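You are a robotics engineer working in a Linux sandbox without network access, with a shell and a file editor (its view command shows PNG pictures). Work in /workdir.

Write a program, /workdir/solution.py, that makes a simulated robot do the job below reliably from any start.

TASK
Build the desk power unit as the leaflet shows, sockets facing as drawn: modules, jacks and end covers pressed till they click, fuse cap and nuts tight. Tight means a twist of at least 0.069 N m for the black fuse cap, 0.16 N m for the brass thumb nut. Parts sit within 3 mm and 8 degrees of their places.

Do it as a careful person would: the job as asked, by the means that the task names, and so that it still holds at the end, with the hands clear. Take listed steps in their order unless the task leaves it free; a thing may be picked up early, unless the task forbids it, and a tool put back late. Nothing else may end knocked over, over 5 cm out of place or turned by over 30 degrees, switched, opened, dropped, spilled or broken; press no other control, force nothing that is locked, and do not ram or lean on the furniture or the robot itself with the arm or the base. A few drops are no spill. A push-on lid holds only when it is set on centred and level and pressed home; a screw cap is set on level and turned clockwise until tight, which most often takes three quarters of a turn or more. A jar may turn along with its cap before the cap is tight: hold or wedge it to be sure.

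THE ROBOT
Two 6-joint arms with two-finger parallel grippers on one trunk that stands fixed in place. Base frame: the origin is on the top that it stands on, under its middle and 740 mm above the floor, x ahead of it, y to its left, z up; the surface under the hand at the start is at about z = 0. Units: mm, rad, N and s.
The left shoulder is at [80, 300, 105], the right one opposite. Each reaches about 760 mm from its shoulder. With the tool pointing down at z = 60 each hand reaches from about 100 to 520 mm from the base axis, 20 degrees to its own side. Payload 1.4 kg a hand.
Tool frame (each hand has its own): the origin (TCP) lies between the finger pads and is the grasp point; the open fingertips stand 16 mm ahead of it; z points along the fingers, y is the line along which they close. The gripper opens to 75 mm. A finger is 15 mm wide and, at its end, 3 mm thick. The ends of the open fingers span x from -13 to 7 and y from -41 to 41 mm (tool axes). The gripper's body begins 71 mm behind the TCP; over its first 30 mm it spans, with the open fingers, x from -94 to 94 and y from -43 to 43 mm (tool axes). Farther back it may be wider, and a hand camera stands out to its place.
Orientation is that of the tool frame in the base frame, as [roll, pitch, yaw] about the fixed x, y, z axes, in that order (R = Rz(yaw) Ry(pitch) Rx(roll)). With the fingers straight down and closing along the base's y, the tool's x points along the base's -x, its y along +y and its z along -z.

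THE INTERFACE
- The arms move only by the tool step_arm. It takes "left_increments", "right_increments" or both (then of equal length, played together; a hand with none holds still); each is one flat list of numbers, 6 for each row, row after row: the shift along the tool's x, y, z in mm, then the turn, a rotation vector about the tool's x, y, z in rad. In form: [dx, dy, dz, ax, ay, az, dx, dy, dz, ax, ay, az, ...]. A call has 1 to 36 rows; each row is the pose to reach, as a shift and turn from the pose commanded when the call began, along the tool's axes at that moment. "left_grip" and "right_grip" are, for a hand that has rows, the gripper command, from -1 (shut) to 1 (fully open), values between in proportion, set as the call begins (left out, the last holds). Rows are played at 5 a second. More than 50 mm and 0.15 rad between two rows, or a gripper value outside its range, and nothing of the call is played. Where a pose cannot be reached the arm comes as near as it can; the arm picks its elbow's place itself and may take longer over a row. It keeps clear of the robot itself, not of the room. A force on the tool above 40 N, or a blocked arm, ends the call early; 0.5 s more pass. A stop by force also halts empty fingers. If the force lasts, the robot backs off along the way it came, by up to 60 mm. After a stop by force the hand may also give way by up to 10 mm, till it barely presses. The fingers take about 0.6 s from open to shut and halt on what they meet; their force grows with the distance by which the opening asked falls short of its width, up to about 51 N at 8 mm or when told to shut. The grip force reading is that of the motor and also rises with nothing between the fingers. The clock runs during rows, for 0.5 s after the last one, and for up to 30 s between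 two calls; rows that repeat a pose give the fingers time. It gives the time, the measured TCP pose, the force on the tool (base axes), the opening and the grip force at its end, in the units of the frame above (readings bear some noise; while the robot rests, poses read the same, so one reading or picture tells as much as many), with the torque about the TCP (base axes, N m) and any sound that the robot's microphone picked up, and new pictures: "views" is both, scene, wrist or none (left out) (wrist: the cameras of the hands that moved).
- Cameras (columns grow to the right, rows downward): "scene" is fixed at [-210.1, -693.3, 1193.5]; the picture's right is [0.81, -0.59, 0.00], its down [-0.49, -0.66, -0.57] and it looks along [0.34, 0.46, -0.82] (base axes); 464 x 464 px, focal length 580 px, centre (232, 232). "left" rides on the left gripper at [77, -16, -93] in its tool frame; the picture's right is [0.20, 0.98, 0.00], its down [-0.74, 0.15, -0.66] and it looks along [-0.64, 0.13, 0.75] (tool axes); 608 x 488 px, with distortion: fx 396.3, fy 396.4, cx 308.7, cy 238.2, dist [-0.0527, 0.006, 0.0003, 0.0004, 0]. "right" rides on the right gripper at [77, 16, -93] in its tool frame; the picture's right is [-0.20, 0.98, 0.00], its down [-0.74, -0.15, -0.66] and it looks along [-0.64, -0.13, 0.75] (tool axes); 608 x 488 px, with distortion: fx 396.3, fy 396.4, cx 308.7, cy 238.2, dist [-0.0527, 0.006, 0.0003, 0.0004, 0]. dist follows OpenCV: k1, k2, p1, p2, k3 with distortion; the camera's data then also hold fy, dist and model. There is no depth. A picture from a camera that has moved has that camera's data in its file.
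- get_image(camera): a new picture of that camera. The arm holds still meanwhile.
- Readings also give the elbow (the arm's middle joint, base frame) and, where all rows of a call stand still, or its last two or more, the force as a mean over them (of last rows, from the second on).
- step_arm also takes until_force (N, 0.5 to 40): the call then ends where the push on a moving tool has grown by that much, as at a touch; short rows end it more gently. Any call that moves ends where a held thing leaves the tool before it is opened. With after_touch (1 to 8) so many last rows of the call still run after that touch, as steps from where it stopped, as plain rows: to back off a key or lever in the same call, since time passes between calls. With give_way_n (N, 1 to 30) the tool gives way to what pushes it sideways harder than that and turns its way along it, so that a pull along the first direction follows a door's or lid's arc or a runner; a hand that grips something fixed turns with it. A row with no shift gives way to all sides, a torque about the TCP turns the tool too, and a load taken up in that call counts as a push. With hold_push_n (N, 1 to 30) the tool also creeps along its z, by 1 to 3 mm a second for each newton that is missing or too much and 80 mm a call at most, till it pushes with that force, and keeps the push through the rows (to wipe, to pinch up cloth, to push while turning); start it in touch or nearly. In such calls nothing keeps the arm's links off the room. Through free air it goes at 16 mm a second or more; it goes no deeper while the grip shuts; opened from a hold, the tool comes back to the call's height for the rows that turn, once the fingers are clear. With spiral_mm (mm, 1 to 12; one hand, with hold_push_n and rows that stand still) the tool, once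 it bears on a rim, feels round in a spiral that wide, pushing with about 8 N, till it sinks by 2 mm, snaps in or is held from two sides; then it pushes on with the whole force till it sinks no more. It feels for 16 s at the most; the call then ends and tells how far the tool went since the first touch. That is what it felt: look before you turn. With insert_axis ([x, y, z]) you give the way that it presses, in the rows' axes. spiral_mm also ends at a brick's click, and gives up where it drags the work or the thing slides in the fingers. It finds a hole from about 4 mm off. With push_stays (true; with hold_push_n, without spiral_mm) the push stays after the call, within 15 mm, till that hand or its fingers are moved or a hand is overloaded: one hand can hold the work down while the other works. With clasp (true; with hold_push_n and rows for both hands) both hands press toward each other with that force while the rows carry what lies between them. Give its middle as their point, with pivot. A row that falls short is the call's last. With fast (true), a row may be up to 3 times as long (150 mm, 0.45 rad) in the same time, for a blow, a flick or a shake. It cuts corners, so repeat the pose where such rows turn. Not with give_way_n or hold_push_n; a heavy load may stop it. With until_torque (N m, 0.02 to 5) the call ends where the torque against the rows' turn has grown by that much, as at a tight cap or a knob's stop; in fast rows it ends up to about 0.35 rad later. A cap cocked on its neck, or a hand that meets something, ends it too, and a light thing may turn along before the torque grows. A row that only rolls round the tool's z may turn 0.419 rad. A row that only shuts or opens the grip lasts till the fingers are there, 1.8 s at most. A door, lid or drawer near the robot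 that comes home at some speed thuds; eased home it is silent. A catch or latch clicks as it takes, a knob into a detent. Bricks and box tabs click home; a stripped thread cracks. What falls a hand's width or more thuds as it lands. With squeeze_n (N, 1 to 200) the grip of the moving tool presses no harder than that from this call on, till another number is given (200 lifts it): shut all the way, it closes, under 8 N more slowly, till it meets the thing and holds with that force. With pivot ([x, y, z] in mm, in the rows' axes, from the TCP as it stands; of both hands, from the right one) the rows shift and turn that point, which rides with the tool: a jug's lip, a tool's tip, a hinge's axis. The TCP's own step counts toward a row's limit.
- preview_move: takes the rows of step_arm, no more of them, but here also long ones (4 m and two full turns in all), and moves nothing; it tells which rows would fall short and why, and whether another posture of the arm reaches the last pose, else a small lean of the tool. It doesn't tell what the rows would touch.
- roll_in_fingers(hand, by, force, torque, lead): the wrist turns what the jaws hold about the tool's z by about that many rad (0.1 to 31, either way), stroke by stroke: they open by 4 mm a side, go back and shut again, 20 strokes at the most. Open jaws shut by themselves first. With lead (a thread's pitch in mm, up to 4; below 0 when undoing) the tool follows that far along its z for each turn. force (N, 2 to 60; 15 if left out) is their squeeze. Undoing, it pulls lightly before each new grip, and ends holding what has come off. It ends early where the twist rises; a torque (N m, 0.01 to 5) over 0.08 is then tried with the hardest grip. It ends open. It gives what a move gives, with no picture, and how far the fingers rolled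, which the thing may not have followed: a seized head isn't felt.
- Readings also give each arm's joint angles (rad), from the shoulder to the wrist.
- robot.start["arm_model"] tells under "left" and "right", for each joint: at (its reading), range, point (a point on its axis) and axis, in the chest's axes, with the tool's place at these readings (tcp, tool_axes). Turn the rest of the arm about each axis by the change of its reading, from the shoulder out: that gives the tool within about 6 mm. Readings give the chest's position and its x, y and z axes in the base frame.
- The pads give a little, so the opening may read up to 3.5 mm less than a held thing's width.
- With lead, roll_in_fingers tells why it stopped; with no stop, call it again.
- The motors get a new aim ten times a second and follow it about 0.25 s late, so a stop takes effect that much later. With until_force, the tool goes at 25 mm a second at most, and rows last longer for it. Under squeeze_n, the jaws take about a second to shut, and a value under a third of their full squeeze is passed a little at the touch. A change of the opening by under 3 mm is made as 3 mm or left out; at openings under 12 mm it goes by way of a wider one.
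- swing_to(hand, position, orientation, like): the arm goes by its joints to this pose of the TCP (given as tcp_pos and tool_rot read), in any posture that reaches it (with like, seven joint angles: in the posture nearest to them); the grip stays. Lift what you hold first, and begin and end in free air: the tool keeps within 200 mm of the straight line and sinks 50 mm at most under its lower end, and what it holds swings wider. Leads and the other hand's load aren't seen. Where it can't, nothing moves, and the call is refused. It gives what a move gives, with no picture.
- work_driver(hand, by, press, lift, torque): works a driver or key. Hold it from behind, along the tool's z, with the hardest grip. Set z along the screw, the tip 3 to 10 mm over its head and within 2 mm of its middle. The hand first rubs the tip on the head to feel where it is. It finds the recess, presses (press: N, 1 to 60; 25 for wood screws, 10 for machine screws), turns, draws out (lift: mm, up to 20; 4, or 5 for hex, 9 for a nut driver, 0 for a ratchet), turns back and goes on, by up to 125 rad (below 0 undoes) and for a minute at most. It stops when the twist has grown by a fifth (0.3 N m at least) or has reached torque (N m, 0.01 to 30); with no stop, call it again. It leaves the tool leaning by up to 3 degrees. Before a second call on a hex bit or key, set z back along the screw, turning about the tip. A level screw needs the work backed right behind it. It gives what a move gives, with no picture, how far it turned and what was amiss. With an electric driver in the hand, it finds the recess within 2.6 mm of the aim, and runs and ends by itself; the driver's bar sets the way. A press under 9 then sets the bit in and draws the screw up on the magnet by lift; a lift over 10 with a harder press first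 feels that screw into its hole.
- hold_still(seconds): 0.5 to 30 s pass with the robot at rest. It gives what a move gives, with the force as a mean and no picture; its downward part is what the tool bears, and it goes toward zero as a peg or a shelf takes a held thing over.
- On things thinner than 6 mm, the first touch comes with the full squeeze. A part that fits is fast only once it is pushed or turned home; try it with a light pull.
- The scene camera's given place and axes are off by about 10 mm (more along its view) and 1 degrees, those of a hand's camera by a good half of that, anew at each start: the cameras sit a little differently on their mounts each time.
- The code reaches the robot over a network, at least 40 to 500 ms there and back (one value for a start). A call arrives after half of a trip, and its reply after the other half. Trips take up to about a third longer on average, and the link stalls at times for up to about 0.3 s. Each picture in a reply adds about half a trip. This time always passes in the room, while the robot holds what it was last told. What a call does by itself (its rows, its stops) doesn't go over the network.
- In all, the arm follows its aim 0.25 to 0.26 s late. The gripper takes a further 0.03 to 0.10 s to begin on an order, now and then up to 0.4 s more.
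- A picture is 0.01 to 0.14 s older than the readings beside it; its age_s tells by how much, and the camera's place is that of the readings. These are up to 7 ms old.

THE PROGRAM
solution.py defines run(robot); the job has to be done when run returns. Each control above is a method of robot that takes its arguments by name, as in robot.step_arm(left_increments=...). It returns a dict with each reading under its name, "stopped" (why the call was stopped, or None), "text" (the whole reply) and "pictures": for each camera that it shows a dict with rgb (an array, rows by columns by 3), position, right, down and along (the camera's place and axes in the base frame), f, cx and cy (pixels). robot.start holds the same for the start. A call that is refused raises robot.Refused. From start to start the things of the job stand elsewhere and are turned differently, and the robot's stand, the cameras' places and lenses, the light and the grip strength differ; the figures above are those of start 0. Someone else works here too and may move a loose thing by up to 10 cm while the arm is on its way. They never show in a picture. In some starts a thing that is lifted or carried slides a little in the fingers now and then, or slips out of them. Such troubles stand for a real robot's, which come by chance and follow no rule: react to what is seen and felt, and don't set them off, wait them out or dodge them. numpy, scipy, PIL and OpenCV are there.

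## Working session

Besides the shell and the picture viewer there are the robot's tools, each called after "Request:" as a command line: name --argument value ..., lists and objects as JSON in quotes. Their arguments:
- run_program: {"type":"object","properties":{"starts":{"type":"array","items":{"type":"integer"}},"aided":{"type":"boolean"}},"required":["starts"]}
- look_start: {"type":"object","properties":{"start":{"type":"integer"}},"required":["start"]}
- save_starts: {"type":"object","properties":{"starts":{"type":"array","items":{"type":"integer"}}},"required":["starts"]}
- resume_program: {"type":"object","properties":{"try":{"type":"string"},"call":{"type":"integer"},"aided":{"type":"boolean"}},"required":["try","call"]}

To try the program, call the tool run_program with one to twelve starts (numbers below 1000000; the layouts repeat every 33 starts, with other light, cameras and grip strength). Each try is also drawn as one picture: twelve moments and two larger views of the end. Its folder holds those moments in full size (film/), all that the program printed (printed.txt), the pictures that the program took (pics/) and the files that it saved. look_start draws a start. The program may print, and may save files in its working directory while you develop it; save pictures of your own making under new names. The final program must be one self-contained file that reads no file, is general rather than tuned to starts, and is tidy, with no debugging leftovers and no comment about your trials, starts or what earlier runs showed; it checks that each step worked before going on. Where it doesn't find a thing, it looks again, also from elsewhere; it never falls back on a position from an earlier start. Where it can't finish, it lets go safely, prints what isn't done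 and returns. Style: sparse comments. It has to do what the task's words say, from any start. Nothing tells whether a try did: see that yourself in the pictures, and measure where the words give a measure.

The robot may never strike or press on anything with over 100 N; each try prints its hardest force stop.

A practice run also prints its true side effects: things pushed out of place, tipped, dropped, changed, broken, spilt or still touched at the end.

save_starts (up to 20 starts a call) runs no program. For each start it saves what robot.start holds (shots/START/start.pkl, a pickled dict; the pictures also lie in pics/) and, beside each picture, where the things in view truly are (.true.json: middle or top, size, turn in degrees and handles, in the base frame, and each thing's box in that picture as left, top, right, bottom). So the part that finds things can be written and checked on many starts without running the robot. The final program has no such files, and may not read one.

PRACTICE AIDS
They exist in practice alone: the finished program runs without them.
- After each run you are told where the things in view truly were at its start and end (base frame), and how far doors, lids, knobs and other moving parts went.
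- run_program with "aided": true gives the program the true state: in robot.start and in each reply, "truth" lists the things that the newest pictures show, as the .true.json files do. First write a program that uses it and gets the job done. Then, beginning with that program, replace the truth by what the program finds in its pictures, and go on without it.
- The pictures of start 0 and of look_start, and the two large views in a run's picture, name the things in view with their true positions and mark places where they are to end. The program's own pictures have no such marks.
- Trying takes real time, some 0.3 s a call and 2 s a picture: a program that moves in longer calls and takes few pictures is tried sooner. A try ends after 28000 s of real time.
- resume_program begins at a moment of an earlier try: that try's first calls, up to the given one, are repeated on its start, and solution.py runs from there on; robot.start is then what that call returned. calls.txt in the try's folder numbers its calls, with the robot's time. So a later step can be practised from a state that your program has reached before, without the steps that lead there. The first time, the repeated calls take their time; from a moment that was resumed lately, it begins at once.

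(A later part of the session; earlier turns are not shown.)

```bash
cd /workdir; cat src/30_vision.py src/35_colour.py
```

```text
# ---------------------------------------------------------------- fitting edges

OPPONENT = np.array([[1 / 3, 1 / 3, 1 / 3], [0.7, -0.7, 0], [0.4, 0.4, -0.8]], np.float32)


class Unknown:
    """Numbers that a fit finds, each expected near zero with unit spread."""

    def __init__(self, size):
        self.value = np.zeros(size)


class Node:
    """A pose that a fit may change: its home, moved by a matrix times each of its unknowns."""

    def __init__(self, at):
        self.place(at)

    def place(self, at):
        self.home, self.pose, self.terms = at, at, []

    def free(self, play, unknown=None):
        self.terms.append((unknown or Unknown(play.shape[1]), play))
        self.update()

    def update(self):
        if self.terms:
            self.pose = self.home @ from_twist(sum(play @ unknown.value for unknown, play in self.terms))


class Body(Node):
    def __init__(self, kind, at):
        super().__init__(at)
        self.kind, self.shape = kind, kind.shape
        self.merit = self.score = 0.

    @property
    def centre(self):
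        return apply(self.pose, self.shape.centre)

    def loosen(self, spread, axes=None):
        """Frees the body about its centre, along the base's axes or the given ones."""
        self.place(self.pose)
        spread = np.array(spread, float)
        self.free((adjoint(inv(self.pose) @ pose(axes, self.centre)) * spread)[:, spread > 0])


class View(Node):
    """One undistorted picture and the pose of its camera."""

    def __init__(self, picture, at):
        super().__init__(at)
        self.focal = np.array([picture['f'], picture.get('fy', picture['f'])])
        self.middle = np.array([picture['cx'], picture['cy']])
        K = np.array([[self.focal[0], 0, self.middle[0]], [0, self.focal[1], self.middle[1]], [0, 0, 1]])
        self.size = np.array(picture['rgb'].shape[1::-1])
        maps = cv2.initUndistortRectifyMap(K, np.array(picture.get('dist', np.zeros(5)), float), None, K,
                                           tuple(map(int, self.size)), cv2.CV_32FC1)
        image = cv2.remap(np.uint8(picture['rgb']), *maps, cv2.INTER_CUBIC, borderMode=cv2.BORDER_REPLICATE)
        self.rgb = cv2.GaussianBlur(image, (0, 0), 0.6)
        self.hand = []
        self.labels = self.arm = self.read = None

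    @property
    def eye(self):
        return self.pose[:3, 3]

    def project(self, points):
        local = apply(inv(self.pose), points)
        return local[..., :2] / np.maximum(local[..., 2:], 1) * self.focal + self.middle

    def rays(self, pixels):
        flat = (np.asarray(pixels, float) - self.middle) / self.focal
        return unit(np.concatenate([flat, np.ones(flat.shape[:-1] + (1,))], -1)) @ self.pose[:3, :3].T

    def on_level(self, pixels, z):
        rays, eye = self.rays(pixels), self.eye
        return eye + rays * (z - eye[2]) / np.minimum(rays[..., 2:], -1e-3)

    def shows(self, pixels, border=3):
        return ((pixels > border) & (pixels < self.size - 1 - border)).all(-1)

    def sample(self, pixels):
        grid = np.float32(pixels).reshape(len(pixels), -1, 2)
        values = cv2.remap(self.rgb, grid, None, cv2.INTER_LINEAR, borderMode=cv2.BORDER_REPLICATE)
        return np.float32(values).reshape(pixels.shape[:-1] + (3,))

    def label_at(self, pixels, labels=None):
        column, row = np.moveaxis(np.clip(np.rint(pixels), 0, self.size - 1).astype(int), -1, 0)
        return (self.labels if labels is None else labels)[row, column]

    def cover(self, things, margin):
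        """The pixels behind these pairs of shape and pose."""
        mask = np.zeros(self.rgb.shape[:2], np.uint8)
        for shape, at in things:
            for solid in shape.solids:
                local = apply(inv(self.pose) @ at, solid)
                front, back = local[local[:, 2] > 5], local[local[:, 2] <= 5][:, None]
                if len(front):
                    cut = front + (back - front) * (front[:, 2:] - 5) / (front[:, 2:] - back[..., 2:])
                    local = np.vstack([front, cut.reshape(-1, 3)])
                    outline = cv2.convexHull(np.int32(local[:, :2] / local[:, 2:] * self.focal + self.middle + 0.5))
                    cv2.fillConvexPoly(mask, outline, 1)
        return cv2.dilate(mask, disc(margin)) > 0

    def cast(self, pixels, bodies):
        """What each pixel should show: distance, normal, paint and the index of the body (-1: the top)."""
        rays, eye = self.rays(pixels), self.eye
        distance = (eye[2] + 4) / np.maximum(-rays[:, 2], 1e-3)
        normal, paint, owner = np.tile(UP, (len(rays), 1)), np.zeros(len(rays), int), np.full(len(rays), -1)
        things = [(b.shape, b.pose) for b in bodies] + [(shape, self.pose @ at) for shape, at in self.hand]
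        for index, (shape, at) in enumerate(things):
            towards = apply(at, shape.centre) - eye
            close = np.flatnonzero(towards @ towards - (rays @ towards) ** 2 < shape.radius ** 2)
            if len(close):
                d, n, p = shape.cast(apply(inv(at), eye), rays[close] @ at[:3, :3])
                first = d < distance[close]
                close = close[first]
                distance[close], normal[close], paint[close] = d[first], n[first] @ at[:3, :3].T, p[first]
                owner[close] = index
        return distance, normal, paint, owner


class Trace:
    """Points on the edges of a body that a view should show, and the edges found across them."""

    def __init__(self, view, body, scene, spacing=5., most=500):
        self.view, self.body = view, body
        shape, eye = body.shape, view.eye
        front = shape.normals @ apply(inv(body.pose), eye) > shape.offsets
        one, other = front[shape.face_a], front[shape.face_b]
        edge = np.flatnonzero(np.where(shape.smooth, one != other, one | other))
        a, b = apply(body.pose, shape.a[edge]), apply(body.pose, shape.b[edge])
        nearest = a + (b - a) * np.clip(((eye - a) * (b - a)).sum(1) / norm(b - a) ** 2, 0, 1)[:, None]
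        count = np.ceil(norm(b - a) / norm(nearest - eye) * view.focal[0] / spacing - 0.3).astype(int)
        self.edge = np.repeat(edge, count)
        self.share = (np.arange(count.sum()) - np.repeat(np.cumsum(count) - count, count) + 0.5) / np.repeat(count, count)
        along = shape.b[self.edge] - shape.a[self.edge]
        self.points = shape.a[self.edge] + along * self.share[:, None]
        self.pixels = view.project(apply(body.pose, self.points))
        step = view.project(apply(body.pose, self.points + along / np.repeat(count, count)[:, None])) - self.pixels
        self.across = unit(step)[:, ::-1] * (1, -1)
        self.weight = np.minimum(norm(step) / 5, 1) / np.sqrt(1 + np.repeat(count, count) / 12)
        self.contrast = np.zeros((len(self.edge), 3))
        shown = np.flatnonzero(view.shows(self.pixels) & (self.weight > 0.08))
        self.keep(shown[::len(shown) // (2 * most) + 1])
        if len(self.edge):
            self.drop_hidden([body] + [b for b in scene if b is not body])

    def keep(self, chosen):
        for name in ('edge', 'share', 'points', 'pixels', 'across', 'weight', 'contrast'):
            setattr(self, name, getattr(self, name)[chosen])

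    def drop_hidden(self, scene):
        n = len(self.edge)
        sides = np.vstack([self.pixels + k * self.across for k in (0.5, -0.5, 0, 2.5, -2.5)])
        distance, normal, paint, owner = (v.reshape(5, n, *v.shape[1:]) for v in self.view.cast(sides, scene))
        depth = norm(apply(self.body.pose, self.points) - self.view.eye)
        own = (owner[:2] == 0).any(0) & (distance[2] > depth - 0.3)
        crease = 1 - (normal[0] * normal[1]).sum(1)
        step = np.abs(distance[0] - distance[1]) > 1.5 + depth / 150
        colours = PALETTE[paint[:2]]
        self.contrast = (colours[0] - colours[1]) @ OPPONENT.T / colours.mean((0, 2))[:, None]
        self.contrast[:, 0] -= np.clip(self.contrast[:, 0], -0.45, 0.45)
        self.contrast[norm(self.contrast) < 0.3] = 0
        plain = paint[0] == paint[1]
        self.weight = self.weight * np.where(plain, np.where((crease > 0.5) | step, 0.6, 0.25), 1)
        self.keep(own & (~plain | (crease > 0.1) | step) & (owner < len(scene)).all(0))

    def response(self, pixels, reach):
        """Strength of the edge at each whole step across, up to `reach` pixels to both sides."""
        steps = np.arange(-reach - 1, reach + 2)[:, None, None] * self.across[:, None, None, :]
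        taps = np.array([-1.6, 0, 1.6])[:, None] * (self.across[:, ::-1] * (1, -1))[:, None, None, :]
        profile = self.view.sample(pixels[:, None, None, :] + steps + taps).mean(2) @ OPPONENT.T
        slope = profile[:, 2:] - profile[:, :-2]
        signed = np.maximum((slope * unit(self.contrast)[:, None]).sum(2), 0)
        strength = np.where(self.contrast.any(1)[:, None], signed, norm(slope))
        return strength, ndimage.uniform_filter1d(profile[:, 1:-1, 0], 5, axis=1) + 40

    def search(self, reach):
        strength, level = self.response(self.pixels, reach + 1)
        before, here, after = strength[:, :-2], strength[:, 1:-1], strength[:, 2:]
        peaks = np.where((here >= before) & (here > after), here / level[:, 1:-1], 0)
        best = np.argsort(-peaks, 1)[:, :4]
        offset = np.arange(-reach, reach + 1) + (after - before) / np.maximum(4 * here - 2 * before - 2 * after, 1e-6)
        peaks = np.take_along_axis(peaks, best, 1)
        self.belief = peaks ** 2 / (peaks ** 2 + 0.05 ** 2) * (0.6 + 0.4 * np.minimum(peaks / 0.25, 1))
        self.found = (self.pixels * self.across).sum(1)[:, None] + np.take_along_axis(offset, best, 1)

    def match(self, blur):
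        """Each point's distance from its edge, and the trust in it."""
        pixels = self.view.project(apply(self.body.pose, self.points))
        miss = (pixels * self.across).sum(1)[:, None] - self.found
        odds = self.belief * np.exp(-0.5 * np.minimum((miss / blur) ** 2, 50))
        total = odds.sum(1) + 1e-12
        return (odds * miss).sum(1) / total, total / (total + 0.15)

    def equations(self, blur):
        """Normal equations for a small move of the body in the camera's frame."""
        miss, trust = self.match(blur)
        local = apply(inv(self.view.pose) @ self.body.pose, self.points)
        flat = self.across * self.view.focal / local[:, 2:]
        push = np.c_[flat, -(flat * local[:, :2]).sum(1) / local[:, 2]]
        J = np.c_[push, np.cross(local, push)]
        weighted = J.T * (trust * self.weight / blur ** 2)
        return weighted @ J, weighted @ miss

    def support(self):
        """The share of the edges that were found where they belong."""
        return float(self.match(0.9)[1] @ self.weight / (0.87 * self.weight.sum()))


def refine(traces, blurs):
    """Moves the views and bodies of the traces till the edges agree."""
    nodes = list(dict.fromkeys(n for t in traces for n in (t.view, t.body)))
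    unknowns = list(dict.fromkeys(u for n in nodes for u, _ in n.terms))
    if not unknowns:
        return
    ends = np.cumsum([len(u.value) for u in unknowns])
    slots = {u: np.arange(end - len(u.value), end) for u, end in zip(unknowns, ends)}
    for blur in blurs:
        H, g = np.eye(ends[-1]), np.concatenate([u.value for u in unknowns])
        for t in traces:
            if t.view.terms or t.body.terms:
                h, b = t.equations(blur)
                carry = adjoint(inv(t.view.pose) @ t.body.pose)
                J = np.hstack([-play for _, play in t.view.terms] + [carry @ play for _, play in t.body.terms])
                slot = np.concatenate([slots[u] for u, _ in t.view.terms + t.body.terms])
                np.add.at(H, np.ix_(slot, slot), J.T @ h @ J)
                np.add.at(g, slot, J.T @ b)
        step = -np.linalg.solve(H, g)
        for u in unknowns:
            u.value = u.value + step[slots[u]]
        for n in nodes:
            n.update()


def fit(pairs, scene, reaches=(8, 3)):
    """Fits pairs of a view and a body, seeking edges ever nearer. Returns the last traces."""
    traces = []
    for reach in reaches:
        traces = [t for t in (Trace(view, body, scene) for view, body in pairs) if len(t.edge) > 5]
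        for t in traces:
            t.search(reach)
        if traces:
            refine(traces, np.geomspace(reach / 2, max(reach / 7, 0.7), 6))
    return traces


# ---------------------------------------------------------------- colours

HIDDEN, BARE, SHADE, DARK, DULL, LIGHT = range(6)
HUES = dict(red=15, orange=39, yellow=80, green=180, blue=250, purple=320)
CHROMA = np.array([[-0.5, 1, -0.5], [1, 0, -1]], np.float32)


def misfits():
    """How badly each paint goes with each label of a pixel."""
    names = ['hidden', 'top', 'shade', 'dark', 'dull', 'light', *HUES]
    cost = np.array([[float(name not in (paint, 'hidden')) for name in names] for paint in PAINTS])
    for paints, row in (('finger black', (0, 0.35, 0.7)), ('hole', (0, 0.6, 0.9)), ('white', (0.8, 0.25, 0)),
                        ('grey', (0.3, 0, 0.3)), ('metal', (0.2, 0, 0)), ('slate', (0, 0, 0.5))):
        cost[[PAINTS.index(paint) for paint in paints.split()], DARK:LIGHT + 1] = row
    for paints, row in ('orange wood', (0, 0.4)), ('yellow brass', (0.4, 0)):
        cost[[PAINTS.index(paint) for paint in paints.split()], LIGHT + 2:LIGHT + 4] = row
    cost[[PAINTS.index(paint) for paint in 'top black hole slate grey metal'.split()], SHADE] = 0
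    return cost


MISFIT = misfits()


def chroma(rgb):
    return cv2.transform(cv2.log(cv2.GaussianBlur(np.float32(rgb), (0, 0), 0.9) + 8), CHROMA)


def spread_from(values, mask, width):
    """A smooth field through the values under the mask."""
    small = cv2.resize(np.float32(np.dstack([values * mask, mask])), None, fx=1 / 8, fy=1 / 8,
                       interpolation=cv2.INTER_AREA)
    small = cv2.GaussianBlur(small, (0, 0), width / 8) + 0.01 * small.mean((0, 1))
    return cv2.resize(small[..., 0] / (small[..., 1] + 1e-9), mask.shape[::-1])


def top_tone(views):
    """The top's own greenness and warmth in one camera."""
    samples = np.vstack([chroma(view.rgb)[:300:6, ::6].reshape(-1, 2) for view in views])
    tone = np.array([np.quantile(samples[:, 0], 0.85), np.median(samples[:, 1])])
    for _ in range(5):
        tone = np.median(samples[np.abs(samples[:, 0] - tone[0]) < 0.03], 0)
    return np.float32(tone)


def label(view, tone):
    """Sorts the pixels of a view by colour. Shadows keep the top's tone, and glare changes it only gradually."""
    green, warm = cv2.split(chroma(view.rgb) - tone)
    hidden = view.cover([(shape, view.pose @ at) for shape, at in view.hand], 4)
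    hidden[:2] = hidden[-2:] = hidden[:, :2] = hidden[:, -2:] = True
    plain = (np.abs(warm) < 0.2) & (green < 0.12) & ~hidden
    bare = plain & (green > -0.04)
    value = np.float32(view.rgb[..., 1])
    level = spread_from(value, bare, 30)
    for _ in range(2):
        bare = plain & (green > np.minimum(spread_from(green, bare, 20), 0) * (value > 0.8 * level) - 0.04)
    rgb = np.float32(view.rgb) * np.exp(np.linalg.pinv(CHROMA) @ np.float32((0.09, -0.08) - tone))
    hue, saturation, peak = cv2.split(cv2.cvtColor(rgb, cv2.COLOR_RGB2HSV))
    labels = np.where(saturation * peak > 0.25 * peak + 5, LIGHT + 1 + np.digitize(hue, list(HUES.values())) % len(HUES),
                      DARK + (value > 0.55 * level) * 1 + (value > 1.1 * level))
    labels = np.where(cv2.medianBlur(np.uint8(bare), 3), BARE + (value < 0.75 * level) + (value < 0.47 * level), labels)
    labels[hidden] = HIDDEN
    view.labels = np.uint8(labels)


class Blob:
    """A patch of one view that is not the bare top."""
    AROUND = spins(16)[:, :2, 0]

    def __init__(self, view, pixels, rim):
        self.view, self.middle = view, pixels.mean(0)
        self.alone = np.isin(rim, (BARE, SHADE)).mean()
        self.shares = np.bincount(view.label_at(pixels), minlength=MISFIT.shape[1]) / len(pixels)
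        self.extent = (pixels @ self.AROUND.T).max(0)
        self.pixels = pixels[::len(pixels) // 60 + 1]
        ray = view.rays(self.middle)
        self.steep, self.range = -ray[2], norm(view.on_level(self.middle, 12) - view.eye)
        self.size = np.sqrt(len(pixels) * (ray @ view.pose[:3, 2]) ** 3) * self.range / view.focal[0]
        self.height = np.clip(self.size / 3.2, 7, 20)
        self.merit = self.alone ** 3 * np.sqrt(max(self.steep, 0)) / self.range

    @property
    def spot(self):
        return self.view.on_level(self.middle, self.height)

    def guesses(self, kind):
        """Poses in which a thing of this kind has about the blob's outline, each with its misfit in mm."""
        if self.shares @ MISFIT[np.unique(kind.shape.paints)].min(0) > 0.55:
            return []
        found, yaws = [], spins(48)
        for number, rest in enumerate(kind.rests):
            twins = len(kind.twins) if abs(rest[2, 2]) > 0.9 else 1
            spot = self.view.on_level(self.middle, apply(rest, kind.shape.centre)[2])
            poses = shift(*spot[:2]) @ yaws[:len(yaws) // twins] @ rest
            points = kind.shape.points @ poses[:, :3, :3].transpose(0, 2, 1) + poses[:, None, :3, 3]
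            miss = self.extent - (self.view.project(points) @ self.AROUND.T).max(1)
            slope = self.AROUND @ (self.view.project(spot + np.eye(3)[:2]) - self.view.project(spot)).T
            step = miss @ np.linalg.pinv(slope).T
            misfit = np.sqrt(((miss - step @ slope.T) ** 2).mean(1)) * self.range / self.view.focal[0]
            for k in np.flatnonzero((misfit <= np.roll(misfit, 1)) & (misfit <= np.roll(misfit, -1))):
                found.append((misfit[k], Body(kind, shift(*step[k]) @ poses[k])))
        return found


def blobs(view, labels, by_colour=False):
    masks = [labels > SHADE]
    if by_colour:
        masks += [labels == DARK, (labels > SHADE) & (labels <= LIGHT)] + [labels == LIGHT + 1 + k for k in range(len(HUES))]
    found = []
    for mask in masks:
        _, numbers, boxes, _ = cv2.connectedComponentsWithStats(cv2.morphologyEx(np.uint8(mask), cv2.MORPH_OPEN, disc(1)))
        for number, (x, y, w, h, area) in enumerate(boxes[1:], 1):
            if area > 60:
                x0, y0 = max(x - 5, 0), max(y - 5, 0)
                window = np.s_[y0:y + h + 5, x0:x + w + 5]
                own = np.uint8(numbers[window] == number)
                rim = labels[window][cv2.dilate(own, disc(5)) > cv2.dilate(own, disc(3))]
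                blob = Blob(view, np.argwhere(own)[:, ::-1] + (x0, y0), np.r_[rim, HIDDEN])
                if 10 < blob.size < 100 and blob.steep > 0.4 and blob.range < 750 and blob.alone > 0.25 and all(
                        np.abs(blob.extent - other.extent).max() > 2.5 for other in found):
                    found.append(blob)
    return found
```

```bash
cd /workdir; cat src/40_arm.py src/50_calib.py src/55_find.py
```

```text
# ---------------------------------------------------------------- arms

JOINT_AXES = (2, 1, 1, 1, 0, 2)
MASSES = ((1, (0, 0, 132), 1.2), (2, (0, 0, 126), 1.), (3, (0, 0, 0), .45), (4, (0, 0, 0), .45), (5, (0, 0, -76), .7))
OFFSET_SPREAD = np.array([0.6, 0.8, 0.8, 3, 2.5, 3.5]) * DEG
SAG_SPREAD = np.array([0.08, 0.15, 0.5, 0.8]) * DEG
SLACK = np.array([0.7, 0.7, 0.7, 0.004, 0.004, 0.004])
OPEN, TIP, SPARE = 75., 15., 6.


def hand_spheres():
    """Spheres that cover the hand: centre, radius and the side to which they move as the fingers open."""
    rows = []
    for s, z in itertools.product(BOTH, (TIP, 10, 4, -4, -13, -24, -36, -49, -62)):
        back, thick = -4.3 - 0.87 * (16 - z), np.interp(z, (-46, -13, 16), (21, 6.5, 3))
        rows += [(x, s * y, z, 0.03 * (TIP - z), s)
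                 for x in np.linspace(back, 7, int((22 - back) / 11)) for y in (0, thick + SPARE)]
    rows += [(x, y, -84, 17, 0) for x in range(-80, 1, 20) for y in range(-48, 49, 24)]
    rows += [(85, y, -103, 21, 0) for y in (-20, 0, 20)] + [(x, 0, -122, 22, 0) for x in (25, 55)]
    return np.array(rows + [(-44, 0, z, 44, 0) for z in (-125, -165)])


SPHERES = hand_spheres()


def joint_twists(frames):
    return np.array([adjoint(inv(frames[6]) @ F)[:, 3 + a] for F, a in zip(frames, JOINT_AXES)]).T


def camera_pose(picture):
    axes = np.array([picture['right'], picture['down'], picture['along']], float).T
    return pose(Rotation.from_matrix(axes).as_matrix(), picture['position'])


def paced(poses, stride=42.):
    """Rows along a closely sampled way, easing in and out."""
    poses = np.asarray(poses)
    turns = Rotation.from_matrix(poses[:, :3, :3])
    cost = np.maximum(norm(np.diff(poses[:, :3, 3], axis=0)) / stride, (turns[:-1].inv() * turns[1:]).magnitude() / 0.14)
    clock = np.r_[0, np.cumsum(cost + 1e-9)]
    n = int(clock[-1] + 2.3)
    speed = np.minimum(np.minimum(0.5 * np.arange(1, n + 1), 0.35 * np.arange(n, 0, -1)), 1)
    speed = np.r_[speed[:n // 2], [1] * int(speed.sum() < clock[-1]), speed[n // 2:]]
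    where = np.interp(np.cumsum(speed) / speed.sum() * clock[-1], clock, np.arange(len(poses)))
    index = np.minimum(where.astype(int), len(poses) - 2)
    return [between(poses[i], poses[i + 1], w - i) for i, w in zip(index, where)]


class Rig:
    """The robot's controls and its newest reply."""

    def __init__(self, robot):
        self.robot, self.reply = robot, robot.start
        self.arms = [Arm(self, side) for side in BASES]

    def call(self, control, **arguments):
        self.reply = getattr(self.robot, control)(**arguments)
        return self.reply

    def step(self, rows, gap=None, **options):
        """Plays each arm's rows, which are poses as the motors read them."""
        for arm, poses in rows.items():
            options[arm.side + '_increments'] = np.concatenate([to_twist(inv(arm.read) @ M) for M in poses]).tolist()
            if gap is not None:
                options[arm.side + '_grip'] = float(np.clip(2 * gap / OPEN - 1, -1, 1))
        return self.call('step_arm', **options)


class Arm:
    """One arm, and what is known of how its hand differs from the readings."""

    def __init__(self, rig, side):
        self.rig, self.side = rig, side
        self.mount = inv(self.read) @ camera_pose(rig.reply['pictures'][side])
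        self.errors, self.slack = Unknown(21), np.zeros(6)
        self.rest = pose(DOWN, BASES[side] + (200, 0, 15))
        self.held = self.hold = self.tone = self.blind = None
        ahead = links(side, inverse(side, pose(DOWN, BASES[side] + (340, 0, 25)))[0])
        self.base_play = np.c_[-DOWN @ joint_twists(ahead)[:3] * OFFSET_SPREAD, 2.5 * np.eye(3)]

    def reading(self, name):
        return np.array(self.rig.reply[f'{self.side}_{name}'], float)

    @property
    def read(self):
        return pose(Rotation.from_euler('xyz', self.reading('tool_rot')).as_matrix(), self.reading('tcp_pos'))

    @property
    def joints(self):
        return inverse(self.side, self.read)[0]

    @property
    def gap(self):
        return float(self.reading('finger_gap'))

    @property
    def tool(self):
        return self.truly(self.read)

    def play(self, read):
        """How the hand moves with each error: joint offsets, the foot's shift and lean, sag, and the tool's seat."""
        frames = links(self.side, inverse(self.side, read)[0])
        J, foot = joint_twists(frames), adjoint(inv(read) @ shift(*BASES[self.side]))
        load = [sum(0.00981 * mass * np.cross(UP, apply(frames[k], at) - frames[j][:3, 3]) @ frames[j][:3, JOINT_AXES[j]]
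                    for k, at, mass in MASSES if k >= j) for j in range(1, 5)]
        play = np.c_[J * OFFSET_SPREAD, np.zeros((6, 3)), foot[:, 3:5] * 0.4 * DEG, J[:, 1:5] * load * SAG_SPREAD,
                     np.diag([1.5, 1.5, 2, 0.009, 0.009, 0.009])]
        play[:, :9] += foot[:, :3] @ self.base_play
        return play

    def tools(self, q):
        """Quickly, for many joint readings: about where the tool truly is."""
        true = forward(self.side, q + self.errors.value[:6] * OFFSET_SPREAD)
        return shift(*self.base_play @ self.errors.value[:9]) @ true

    def solve(self, tools):
        """Quickly, for many true poses: the joint readings and their room to the limits."""
        q, margin = inverse(self.side, shift(*-self.base_play @ self.errors.value[:9]) @ tools)
        q = q - self.errors.value[:6] * OFFSET_SPREAD
        return q, np.minimum(margin + 0.02, np.minimum(q - LIMITS[0], LIMITS[1] - q).min(-1))

    def truly(self, read):
        rest = self.play(read)[:, 9:] @ self.errors.value[9:] + self.slack
        return self.tools(inverse(self.side, read)[0]) @ from_twist(rest)

    def aim(self, tool):
        """The reading at which the tool truly has this pose."""
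        read = forward(self.side, self.solve(tool)[0])
        for _ in range(2):
            read = read @ inv(self.truly(read)) @ tool
        return read

    def raised(self, tool, height):
        """The pose that much higher, leaning outward as far as the arm's reach demands."""
        across = unit(np.cross(tool[:3, 3] - BASES[self.side], UP))
        leans = Rotation.from_rotvec(np.outer(np.arange(0, 50, 2) * DEG, across)).as_matrix()
        tools = np.array([pose(lean @ tool[:3, :3], tool[:3, 3] + UP * max(height, 0)) for lean in leans])
        return tools[np.argmax(np.minimum(self.solve(tools)[1], 0.02))]

    def spheres(self, q, width):
        """Centres and radii of spheres over the hand and the links, for many joint readings."""
        tools = self.tools(q)
        hand = SPHERES[:, :3] @ tools[:, :3, :3].transpose(0, 2, 1) + tools[:, None, :3, 3]
        hand += SPHERES[:, 4:] * (tools[:, :3, 1] * np.reshape(width, (-1, 1)) / 2)[:, None]
        out = np.c_[np.cos(q[:, 0]), np.sin(q[:, 0]), np.zeros(len(q))][:, None]
        upper, fore = (out * np.sin(a)[:, None, None] + UP * np.cos(a)[:, None, None]
                       for a in (q[:, 1], q[:, 1] + q[:, 2] - BEND))
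        arm = (BASES[self.side] + SHOULDER * out + UPPER_ARM * upper * np.c_[[0.5, 0.75, 1, 1, 1, 1, 1]]
               + FOREARM * fore * np.c_[[0, 0, 0, 0.25, 0.5, 0.75, 1]])
        return np.concatenate([hand, arm], 1), np.r_[SPHERES[:, 3], [48] * 7]

    def anchor(self, view, slack, learn=False):
        """Sets a view where the readings say, free to give by `slack` and, to learn, with the arm's errors."""
        carry = adjoint(inv(self.mount))
        view.place(self.truly(view.read) @ self.mount)
        if learn:
            play = carry @ self.play(view.read)
            view.place(view.pose @ inv(from_twist(play @ self.errors.value)))
            view.free(play, self.errors)
        view.free(carry * slack)

    def view(self):
        """The newest picture of this hand's camera."""
        tool = self.tool
        view = View(self.rig.reply['pictures'][self.side], tool @ self.mount)
        view.arm, view.read = self, self.read
        things = [(FINGERS[s].shape, tool @ shift(y=s * self.gap / 2)) for s in BOTH] + [(PALM, tool)]
        things += [pair for arm in self.rig.arms for pair in zip(LINKS, links(arm.side, arm.joints))]
        things += [(HAND, arm.read) for arm in self.rig.arms if arm is not self] + [(STAND.shape, np.eye(4))]
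        view.hand = [(shape, inv(view.pose) @ at) for shape, at in things]
        return view


# ---------------------------------------------------------------- calibration

def seat_camera(arm, shots, views):
    """Finds how the camera sits on the hand from pictures of the fingers; shots are pairs of picture and opening."""
    def attempt(start):
        seat.value = np.r_[start, 0, 0, 0]
        for view, _ in scenes:
            view.update()
        for reach in 36, 18, 9, 4:
            traces = [Trace(view, body, pair, spacing=9.) for view, pair in scenes for body in pair]
            for t in traces:
                t.keep(t.contrast.any(1) & (t.points[:, 2] > -38))
                t.search(reach)
            refine(traces, np.geomspace(reach / 2, max(reach / 7, 0.7), 5))
        return np.mean([t.support() for t in traces]), inv(tool) @ scenes[0][0].pose

    seat, tool = Unknown(6), pose(DOWN, (0, 0, 300))
    scenes = [(View(picture, tool @ arm.mount), [Body(FINGERS[s], tool @ shift(y=s * gap / 2)) for s in BOTH])
              for picture, gap in shots]
    for view, _ in scenes:
        view.free(np.diag([3.3, 3.3, 7.3, 0.008, 0.008, 0.008]), seat)
    tries = []
    for start in [(0, 0, 0), *np.eye(3)[::-1] * 1.5, *np.eye(3)[::-1] * -1.5]:
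        tries.append(attempt(start))
        if tries[-1][0] > 0.85:
            break
    mount = max(tries, key=lambda pair: pair[0])[1]
    for view in views:
        view.hand = [(shape, inv(mount) @ arm.mount @ at) for shape, at in view.hand]
    arm.mount = mount


def match_blobs(views):
    """A first calibration: turns the views till like blobs fall on the same spots of the top."""
    found = [b for view in views for b in blobs(view, view.labels) if b.alone > 0.9 and b.size > 16]
    unknowns = list(dict.fromkeys(view.terms[0][0] for view in views))
    pairs = [(i, j) for (i, a), (j, b) in itertools.combinations(enumerate(found), 2)
             if a.view is not b.view and 0.7 < a.size / b.size < 1.4
             and np.abs(a.shares - b.shares)[LIGHT + 1:].sum() < 0.5 and norm(a.spot - b.spot) < 90]
    if len(pairs) < 4:
        return
    one, other = np.array(pairs).T
    size = len(unknowns[0].value)
    for blur in np.geomspace(30, 3, 10):
        spots, J = np.array([b.spot for b in found]), np.zeros((len(found), 3, size * len(unknowns)))
        for b, spot, slope in zip(found, spots, J):
            (unknown, play), ray = b.view.terms[0], spot - b.view.eye
            first = size * unknowns.index(unknown)
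            slope[:, first:first + size] = (np.eye(3) - np.outer(ray, UP) / ray[2]) @ (
                adjoint(shift(*-spot) @ b.view.pose) @ play)[:3]
        miss, J = (spots[one] - spots[other])[:, :2], (J[one] - J[other])[:, :2]
        weighted = J * (0.3 / blur ** 2 / (1 + (norm(miss) / blur / 1.5) ** 2) ** 2)[:, None, None]
        values = np.concatenate([u.value for u in unknowns])
        values -= np.linalg.solve(np.eye(len(values)) + np.tensordot(weighted, J, ([0, 1], [0, 1])),
                                  values + np.tensordot(miss, weighted))
        for u, value in zip(unknowns, values.reshape(-1, size)):
            u.value = value
        for view in views:
            view.update()


# ---------------------------------------------------------------- finding things

CELL, CORNER, CELLS = 2., np.array([-260., -900.]), (560, 900)
ON_TOP = np.array([1., 1, 0, 0, 0, 0.03])


def cells(points):
    return (points[..., :2] - CORNER) / CELL


def fill(image, points, value):
    cv2.fillConvexPoly(image, cv2.convexHull(np.int32(points[:, 1::-1] * 16 + 0.5)), value, shift=4)


def overhead(view, labels, z):
    """The labels of a view laid onto the map at a height."""
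    K = np.array([[view.focal[0], 0, view.middle[0]], [0, view.focal[1], view.middle[1]], [0, 0, 1]])
    H = K @ inv(view.pose)[:3] @ np.array([[0, CELL, CORNER[0]], [CELL, 0, CORNER[1]], [0, 0, z], [0, 0, 1]])
    steep = view.rays(grid(*[np.arange(4, n, 8) for n in view.size]))[..., 2].T < -0.45
    labels = labels * cv2.resize(np.uint8(steep), labels.shape[::-1])
    return cv2.warpPerspective(labels, H, CELLS[::-1], flags=cv2.INTER_NEAREST | cv2.WARP_INVERSE_MAP)


def unexplained(view, bodies, margin=2):
    return view.labels * ~(view.cover([(b.shape, b.pose) for b in bodies], margin) & (view.labels > SHADE))


def find_long(kind, views, bodies):
    """Slides and turns the footprint of the housing or the frame over what the views show."""
    maps = np.array([overhead(view, unexplained(view, bodies), 8) for view in views])
    field = np.float32(((maps > SHADE).sum(0) - np.isin(maps, (BARE, SHADE)).sum(0)) / ((maps > HIDDEN).sum(0) + 0.3))
    field = cv2.resize(field, None, fx=0.5, fy=0.5, interpolation=cv2.INTER_AREA)
    found = []
    for yaw in np.arange(-180, 0, 1.5) * DEG:
        inside = np.zeros((131, 131), np.uint8)
        for solid in kind.shape.solids:
            fill(inside, apply(turn(z=yaw), solid) / (2 * CELL) + 65, 1)
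        ring = cv2.dilate(inside, disc(3)) - cv2.dilate(inside, disc(1))
        _, score, _, at = cv2.minMaxLoc(cv2.filter2D(field, -1, np.float32(inside / inside.sum() - ring / ring.sum())))
        found.append((score, shift(*CORNER + (np.array(at[::-1]) * 2 + 0.5) * CELL) @ turn(z=yaw)))
    score, at = max(found, key=lambda pair: pair[0])
    return Body(kind, at) if score > 0.7 else None


def agreement(view, body, scene):
    """By how many pixels the colours go better with the body than without it, and how many it shows."""
    outline = view.project(apply(body.pose, body.shape.points))
    low, high = np.clip(outline.min(0), 0, view.size), np.clip(outline.max(0), 0, view.size)
    step = max(np.sqrt(np.prod(high - low) / 900), 1)
    pixels = grid(np.arange(low[0], high[0], step), np.arange(low[1], high[1], step)).reshape(-1, 2)
    _, _, paint, owner = view.cast(pixels, [body] + [b for b in scene if b is not body])
    labels = view.label_at(pixels)
    own = (owner == 0) & (MISFIT[0, labels] + MISFIT[paint, labels] > 0)
    return np.array([(MISFIT[0, labels] - MISFIT[paint, labels])[own].sum(), own.sum()]) * step ** 2


def near(bodies, spot, reach):
    return [b for b in bodies if norm(b.centre - spot) < b.shape.radius + reach]


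def compare(guesses, views, scene, reaches=(6, 3)):
    """Fits rival guesses at one thing. Returns those that hold, the best first, each after its score."""
    rows = []
    for body in guesses:
        body.loosen(4 * ON_TOP)
        traces = fit([(view, body) for view in views], scene, reaches)
        rows.append([sum(t.support() * t.weight.sum() for t in traces), sum(t.weight.sum() for t in traces),
                     *sum(agreement(view, body, scene) for view in views)])
    found, sought, gain, area = np.array(rows).T + 1e-6
    scores = (found - 0.55 * sought) / sought.max() + gain / area.max()
    good = (found > 0.55 * sought) & (gain > 0.5 * area) & (area > 40)
    return [(scores[i], guesses[i]) for i in np.argsort(-scores) if good[i]]


def likely(blob, kinds):
    guesses = sorted((guess for kind in kinds for guess in blob.guesses(kind)), key=lambda pair: pair[0])
    return [body for misfit, body in guesses[:20] if misfit < min(1.5 * guesses[0][0] + 0.8, 6)]


def discover(fresh, views, bodies, kinds, allowed, most=3):
    """New bodies for the blobs that the known ones leave unexplained in the fresh views, each judged in `most` views."""
    new, tried = [], []
    for by_colour, alone in (False, 0.85), (True, 0.6), (True, 0.25):
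        found = [b for view in fresh for b in blobs(view, unexplained(view, bodies + new), by_colour)]
        for blob in sorted((b for b in found if b.alone > alone and allowed(b.spot)), key=lambda b: -b.merit):
            spot, scene = blob.spot, near(bodies + new, blob.spot, 120)
            if np.mean(blob.view.cast(blob.pixels, scene)[3] >= 0) > 0.3 or sum(norm(t - spot) < 25 for t in tried) > 2:
                continue
            labels = {v: v.label_at(v.project(spot)) for v in views if v is not blob.view and norm(v.eye - spot) < 700}
            others = sorted((v for v in labels if labels[v] > SHADE), key=lambda v: norm(v.eye - spot))
            guesses = likely(blob, kinds) if list(labels.values()).count(BARE) <= len(others) + 1 else []
            if guesses:
                tried.append(spot)
                for score, body in compare(guesses, [blob.view] + others[:most - 1], scene):
                    if not any(overlap(body, other) for other in scene):
                        body.merit, body.score = blob.merit, score
                        new.append(body)
                        break
    return new


def overlap(body, other):
    inner = body.shape.centre + np.array([0, 0.4, 0.75])[:, None, None] * (body.shape.points - body.shape.centre)
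    depth = apply(inv(other.pose) @ body.pose, inner.reshape(-1, 3)) @ other.shape.normals.T - other.shape.offsets
    return bool((np.maximum.reduceat(depth, other.shape.starts, 1) < 0).any())


def in_sight(view, bodies, reach):
    return [b for b in near(bodies, view.eye, reach) if view.shows(view.project(apply(b.pose, b.shape.points))).any()]


def calibrate(views, bodies, reaches):
    """Fits the arms' errors and all bodies to all views at once."""
    for view in views:
        view.arm.slack = np.zeros(6)
        view.arm.anchor(view, SLACK, learn=True)
    for body in bodies:
        body.loosen(8 * ON_TOP)
    traces = fit([(view, body) for view in views for body in in_sight(view, bodies, 560)], bodies, reaches)
    for node in views + bodies:
        node.place(node.pose)
    return traces
```

```bash
cd /workdir; cat src/60_world.py src/65_moves.py
```

```text
# ---------------------------------------------------------------- the top and what is on it

ROOMY, SILL = 12., 70.
LOOK_SLACK = np.array([2, 2, 2, 0.01, 0.01, 0.01])
SPOTS = grid(np.arange(-60, 720, 20), np.arange(-760, 761, 20), [0]).reshape(-1, 3)
SPOTS = SPOTS[np.min([norm((SPOTS - base)[:, :2]) for base in BASES.values()], 0) < 650]


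def at_cells(image, points):
    row, column = np.moveaxis(np.clip(cells(points) + 0.5, 0, np.array(CELLS) - 1).astype(int), -1, 0)
    return image[row, column]


def sharpness(offsets):
    """How well a camera sees spots of the top that lie this way from it."""
    distance = norm(offsets)
    return np.clip((560 - distance) / 240, 0, 1) * np.clip((-offsets[..., 2] / distance - 0.45) / 0.3, 0, 1)


class World:
    """The free part of the top, the things lying on it and those that are built in."""

    def __init__(self):
        self.loose, self.built, self.stand = [], [], Body(STAND, np.eye(4))
        self.votes, self.seen = np.zeros(CELLS, np.float32), np.zeros(len(SPOTS))
        self.chart([])

    @property
    def bodies(self):
        return self.built + self.loose

    def lying(self, kind):
        return [b for b in self.loose if b.kind is kind]

    def short_of(self, kind):
        return kind.count - sum(b.kind is kind for b in self.bodies)

    def chart(self, views):
        """Adds views to the map. Whatever lies beyond the top's edge or hides it counts as a wall."""
        for view in views:
            labels = overhead(view, unexplained(view, self.bodies, 4), 0)
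            self.votes += (labels == BARE) + 0.4 * (labels == SHADE) - 0.5 * (labels > SHADE)
        top = cv2.morphologyEx(np.uint8(self.votes > 0.3), cv2.MORPH_OPEN, disc(3))
        for points in [apply(body.pose, body.shape.points) for body in self.bodies] + STAND.shape.solids:
            fill(top, cells(points), 1)
        parts = cv2.connectedComponents(cv2.morphologyEx(top, cv2.MORPH_CLOSE, disc(18)))[1]
        whole = np.uint8(ndimage.binary_fill_holes(parts == np.argmax(np.bincount(parts.ravel(), minlength=2)[1:]) + 1))
        self.top, self.holes = cv2.erode(whole, disc(4)), cv2.morphologyEx(whole & ~top, cv2.MORPH_OPEN, disc(3))
        fill(whole, cells(square(345, 385, 0, x=85)), 1)
        row = int((130 - CORNER[0]) / CELL)
        whole[:row] |= whole[row]
        self.inside = CELL * np.subtract(*(cv2.distanceTransform(m, cv2.DIST_L2, 5) for m in (whole, 1 - whole)))

    def on_top(self, spot):
        return spot[0] > -60 and at_cells(self.top, spot)

    def note(self, view):
        self.seen += sharpness(SPOTS - view.eye) * (view.label_at(view.project(SPOTS), cv2.erode(view.labels, disc(12))) > 0)

    def interest(self):
        """How much each spot is worth a look: little seen, next to things, unexplained or holding a doubtful thing."""
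        weights = 0.2 ** self.seen * np.interp(at_cells(self.inside, SPOTS), (-120, 0), (0, 0.3))
        doubts = at_cells(cv2.dilate(self.holes, disc(15)), SPOTS) * any(self.short_of(k) > 0 for k in LOOSE)
        for body in self.loose:
            distance = norm(SPOTS - body.centre)
            weights += 0.03 ** self.seen * (distance < 130)
            doubts[distance < 45] = body.kind in LOOSE and (body.merit < 1 / 520 or self.short_of(body.kind) < 0)
        return (weights + 5 * doubts * 0.6 ** self.seen) * (self.distance(SPOTS, [self.stand], 25) >= 25)

    def distance(self, points, bodies, limit):
        """How far each point is from the boxes round these bodies' solids."""
        distance = np.full(len(points), float(limit))
        for body in bodies:
            corners = apply(body.pose, body.shape.points)
            close = np.flatnonzero(np.abs(points[:, 1] - corners[:, 1].mean()) < body.shape.radius + limit)
            close = close[((points[close] > corners.min(0) - limit) & (points[close] < corners.max(0) + limit)).all(1)]
            local = apply(inv(body.pose), points[close])
            for solid in body.shape.solids if len(close) else ():
                beyond = np.maximum(solid.min(0) - local, local - solid.max(0))
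                distance[close] = np.minimum(distance[close], norm(np.maximum(beyond, 0)) + np.minimum(beyond.max(1), 0))
        return distance

    def room(self, arm, q, width, ignore=(), parked=False):
        """For many joint readings, the arm's distance from all else. Behind it, unseen sills may stand out from walls."""
        points, radii = arm.spheres(q, width)
        if arm.held and arm.held not in ignore:
            tools, shape = arm.tools(q) @ arm.hold, arm.held.shape
            load = grid(*[np.linspace(a, b, int((b - a) / 25) + 2) for a, b in zip(shape.low, shape.high)]).reshape(-1, 3)
            points = np.concatenate([points, load @ tools[:, :3, :3].transpose(0, 2, 1) + tools[:, None, :3, 3]], 1)
            radii = np.r_[radii, np.zeros(len(load))]
        x, y, z = np.moveaxis(points, -1, 0)
        behind = np.clip(np.min([(220 - x) / 70, (np.abs(y) - 300) / 30, (z - 170) / 50], 0), 0, 1)
        room = 0.6 * (at_cells(self.inside, points) - radii - SILL * behind)
        for bodies, chosen in (([b for b in self.bodies if b not in ignore], z - radii < 70 + ROOMY),
                               ([self.stand], (x < 160) & (radii < 45))):
            distance = self.distance(points[chosen], bodies, 44 + ROOMY) - np.broadcast_to(radii, room.shape)[chosen]
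            room[chosen] = np.minimum(room[chosen], distance)
        other = next(a for a in arm.rig.arms if a is not arm)
        theirs, sizes = other.spheres((other.solve(other.rest)[0] if parked else other.joints)[None], other.gap)
        own, their = ((r > 20) | (np.arange(len(r)) % 9 == 0) for r in (radii, sizes))
        apart = cdist(points[:, own].reshape(-1, 3), theirs[0, their]) - sizes[their]
        return np.minimum(room.min(1), 0.3 * (apart.min(1).reshape(len(q), -1) - radii[own] - 40).min(1))

    def locate(self, view):
        """Corrects a view, and with it the hand's pose, by the known things in it."""
        bodies = in_sight(view, self.bodies, 330)
        view.arm.anchor(view, LOOK_SLACK)
        for body in bodies:
            if body in self.loose:
                body.loosen(ON_TOP)
        traces = fit([(view, body) for body in bodies], self.bodies, (12, 6, 3))
        view.arm.slack = view.arm.slack + LOOK_SLACK * view.terms[0][0].value
        for node in bodies + [view]:
            node.place(node.pose)
        return traces

    def revise(self, views):
        """Forgets what the last of these views shows to be gone or shows much better, and takes in what is new."""
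        view, sharper = views[-1], []
        whole = [blob for blob in blobs(view, view.labels) if blob.alone > 0.85]
        for body in in_sight(view, [b for b in self.loose if b.kind is not FUSE], 450):
            gain, area = agreement(view, body, self.bodies)
            if area > 150 and gain < 0.25 * area and view.label_at(view.project(body.centre)) != HIDDEN:
                self.loose.remove(body)
            elif body.kind is not FRAME and any(
                    blob.merit > 1.4 * body.merit and np.mean(view.cast(blob.pixels, [body])[3] == 0) > 0.15 for blob in whole):
                self.loose.remove(body)
                sharper.append(body)
        self.loose += discover([view], views, self.bodies, LOOSE, self.on_top)
        self.loose += [b for b in sharper if not any(overlap(b, other) or overlap(other, b) for other in self.loose)]


# ---------------------------------------------------------------- moving and looking

CRUISE = 85.


class Mover:
    """Takes the hands about without touching anything, and keeps the world up to date from their pictures."""

    def __init__(self, robot):
        self.rig, self.world, self.dice = Rig(robot), World(), np.random.default_rng(0)

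    def play(self, arm, rows, gap=None, views=None, **options):
        for first in range(0, len(rows), 36):
            if views and first + 36 >= len(rows):
                options['views'] = views
            reply = self.rig.step({arm: rows[first:first + 36]}, gap, **options)
            if reply['stopped']:
                raise Failed(f'the {arm.side} arm was stopped: {reply["stopped"]}')

    def wait(self, arm, rows=1, gap=None, **options):
        self.play(arm, [arm.read] * rows, gap, **options)

    def lowest(self, arm, q):
        points, radii = arm.spheres(q, arm.gap)
        low = (points[..., 2] - radii).min(1)
        if arm.held:
            loads = arm.tools(q) @ arm.hold
            low = np.minimum(low, (loads[:, 2, :3] @ arm.held.shape.points.T).min(1) + loads[:, 2, 3])
        return low

    def way(self, arm, goal):
        """Joint readings from here to the goal: up, across and down."""
        ends = np.array([arm.joints, goal])
        up, down = (arm.solve(arm.raised(tool, CRUISE - low))[0] for tool, low in zip(arm.tools(ends), self.lowest(arm, ends)))
        need = min(self.world.room(arm, np.array([up, down]), arm.gap).min() - 0.5, ROOMY)
        ways, costs = [], []
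        for spread in np.linspace(0, 1, 150):
            shares = np.sort(self.dice.uniform(-0.3, 1.3, (2, 6)).clip(0, 1), 0) if spread else np.c_[[1 / 3, 2 / 3]]
            vias = up + (down - up) * shares + spread * self.dice.normal((0, -0.2, 0, 0, 0, 0), 0.35)
            way = np.vstack([np.linspace(a, b, 10) for a, b in itertools.pairwise([up, *vias.clip(*LIMITS * 0.98), down])])
            room = min(self.world.room(arm, way, arm.gap).min(), self.lowest(arm, way).min() - 55)
            if room >= min(need, 2):
                ways.append(way)
                costs.append(np.abs(np.diff(way, axis=0)).max(1).sum() + max(need - room, 0) / 2)
            if room >= need and (not spread or len(ways) > 5):
                break
        if not ways:
            raise Failed(f'the {arm.side} arm has no free way')
        return np.r_[np.linspace(ends[0], up, 4), ways[np.argmin(costs)], np.linspace(down, goal, 4)]

    def travel(self, arm, tool, gap=None, views=None):
        arm.slack = np.zeros(6)
        goal = arm.aim(tool)
        rows = paced(forward(arm.side, self.way(arm, inverse(arm.side, goal)[0])))
        self.play(arm, rows + rows[-1:], gap, views)
        if norm(to_twist(inv(arm.read) @ goal) * (1, 1, 1, 100, 100, 100)) > 14:
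            raise Failed(f'the {arm.side} hand fell short')

    def park(self, arm):
        if norm((arm.tool - arm.rest)[:3, 3]) > 30:
            self.travel(arm, arm.rest)

    def picture(self, arm):
        if arm.side not in self.rig.reply['pictures']:
            self.wait(arm, views='wrist')
        view = arm.view()
        if arm.tone is not None:
            label(view, arm.tone)
        return view

    def outlooks(self, arm, spots, weights):
        """Free poses from which the hand sees these spots well, the best first, each after its worth."""
        q = self.dice.uniform((-1.6, -0.8, 0.9, 0.5, -1.1, -1.95), (1.6, 0.9, 2.4, 1.48, 1.1, 1.95), (5000, 6))
        eyes = arm.tools(q) @ arm.mount
        good = np.flatnonzero((eyes[:, 2, 2] < -0.72) & (np.abs(eyes[:, 2, 3] - 300) < 90))
        good = good[self.lowest(arm, q[good]) > CRUISE]
        good = good[self.world.room(arm, q[good], 0) > 10][:300]
        worth = []
        for eye in eyes[good]:
            arm.blind.place(eye)
            worth.append(weights @ (sharpness(spots - eye[:3, 3]) * arm.blind.label_at(arm.blind.project(spots))))
        worth = worth / (1 + 0.08 * np.abs(q[good] - arm.joints).max(1))
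        return [(worth[i], arm, arm.tools(q[good[i]])) for i in np.argsort(-worth)[:4]]

    def scout(self, weights, arms, least=0.):
        """Takes the picture that shows most of the weighted spots, if it is worth that much."""
        wanted = weights > 0.02 * weights.max()
        choices = [choice for arm in arms for choice in self.outlooks(arm, SPOTS[wanted], weights[wanted])]
        for worth, arm, tool in sorted(choices, key=lambda choice: -choice[0]):
            if worth < least:
                return None
            try:
                self.travel(arm, tool, 0, 'wrist')
                return self.picture(arm)
            except Failed as trouble:
                print('looking from elsewhere:', trouble)
        raise Failed('no place to look from')

    def get_bearings(self):
        """Looks round from above the near part of the top, and learns the cameras' seats and the arms' errors."""
        rig, world, views = self.rig, self.world, []
        shots = {arm: [(rig.reply['pictures'][arm.side], arm.gap)] for arm in rig.arms}
        for gap in OPEN / 2, 0:
            rig.step({arm: [arm.read] * 4 for arm in rig.arms}, gap, views='wrist')
            for arm in rig.arms:
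                shots[arm].append((rig.reply['pictures'][arm.side], arm.gap))
        for arm in rig.arms:
            arm.blind = View(shots[arm][0][0], arm.mount)
            fingers = [(shape, np.eye(4)) for shape in (FINGERS[-1].shape, FINGERS[1].shape, PALM)]
            arm.blind.labels = np.pad(~arm.blind.cover(fingers, 14)[14:-14, 14:-14], 14)
            self.park(arm)
        for arm in rig.arms:
            own, before = [], world.seen.copy()
            for _ in range(6):
                weights = 0.35 ** (world.seen - 0.7 * before) * np.interp(at_cells(world.inside, SPOTS), (-250, 0), (0.1, 1))
                own.append(self.scout(weights * (SPOTS[:, 0] > 60), [arm]))
                own[-1].labels = np.uint8(arm.blind.labels)
                world.note(own[-1])
                shots[arm] = (shots[arm] + [(rig.reply['pictures'][arm.side], arm.gap)])[:5]
            self.park(arm)
            seat_camera(arm, shots[arm], own)
            arm.tone = top_tone(own)
            for view in own:
                label(view, arm.tone)
                arm.anchor(view, SLACK, learn=True)
            views += own
        match_blobs(views)
        for view in views:
            view.place(view.pose)
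        world.built = [b for b in [find_long(HOUSING, views, [])] if b]
        frame = [b for b in [find_long(FRAME, views, world.built)] if b]
        for most, reaches in (1, (12, 6, 3)), (3, (6, 3)):
            world.chart(views)
            world.loose = frame + discover(views, views, world.built + frame, LOOSE, world.on_top, most)
            calibrate(views, world.bodies, reaches)
            world.votes[:] = 0
        world.chart(views)
        world.seen[:] = 0
        for view in views:
            world.note(view)
        return views

    def survey(self):
        world, views = self.world, self.get_bearings()
        for _ in range(16):
            view = self.scout(world.interest(), self.rig.arms, 0 if any(world.short_of(k) for k in LOOSE) else 25)
            if not view:
                break
            views.append(view)
            world.locate(views[-1])
            world.chart(views[-1:])
            world.revise(views)
            world.note(views[-1])
        calibrate(views, world.bodies, (6, 3))
        world.votes[:] = 0
        world.chart(views)
        return views
```

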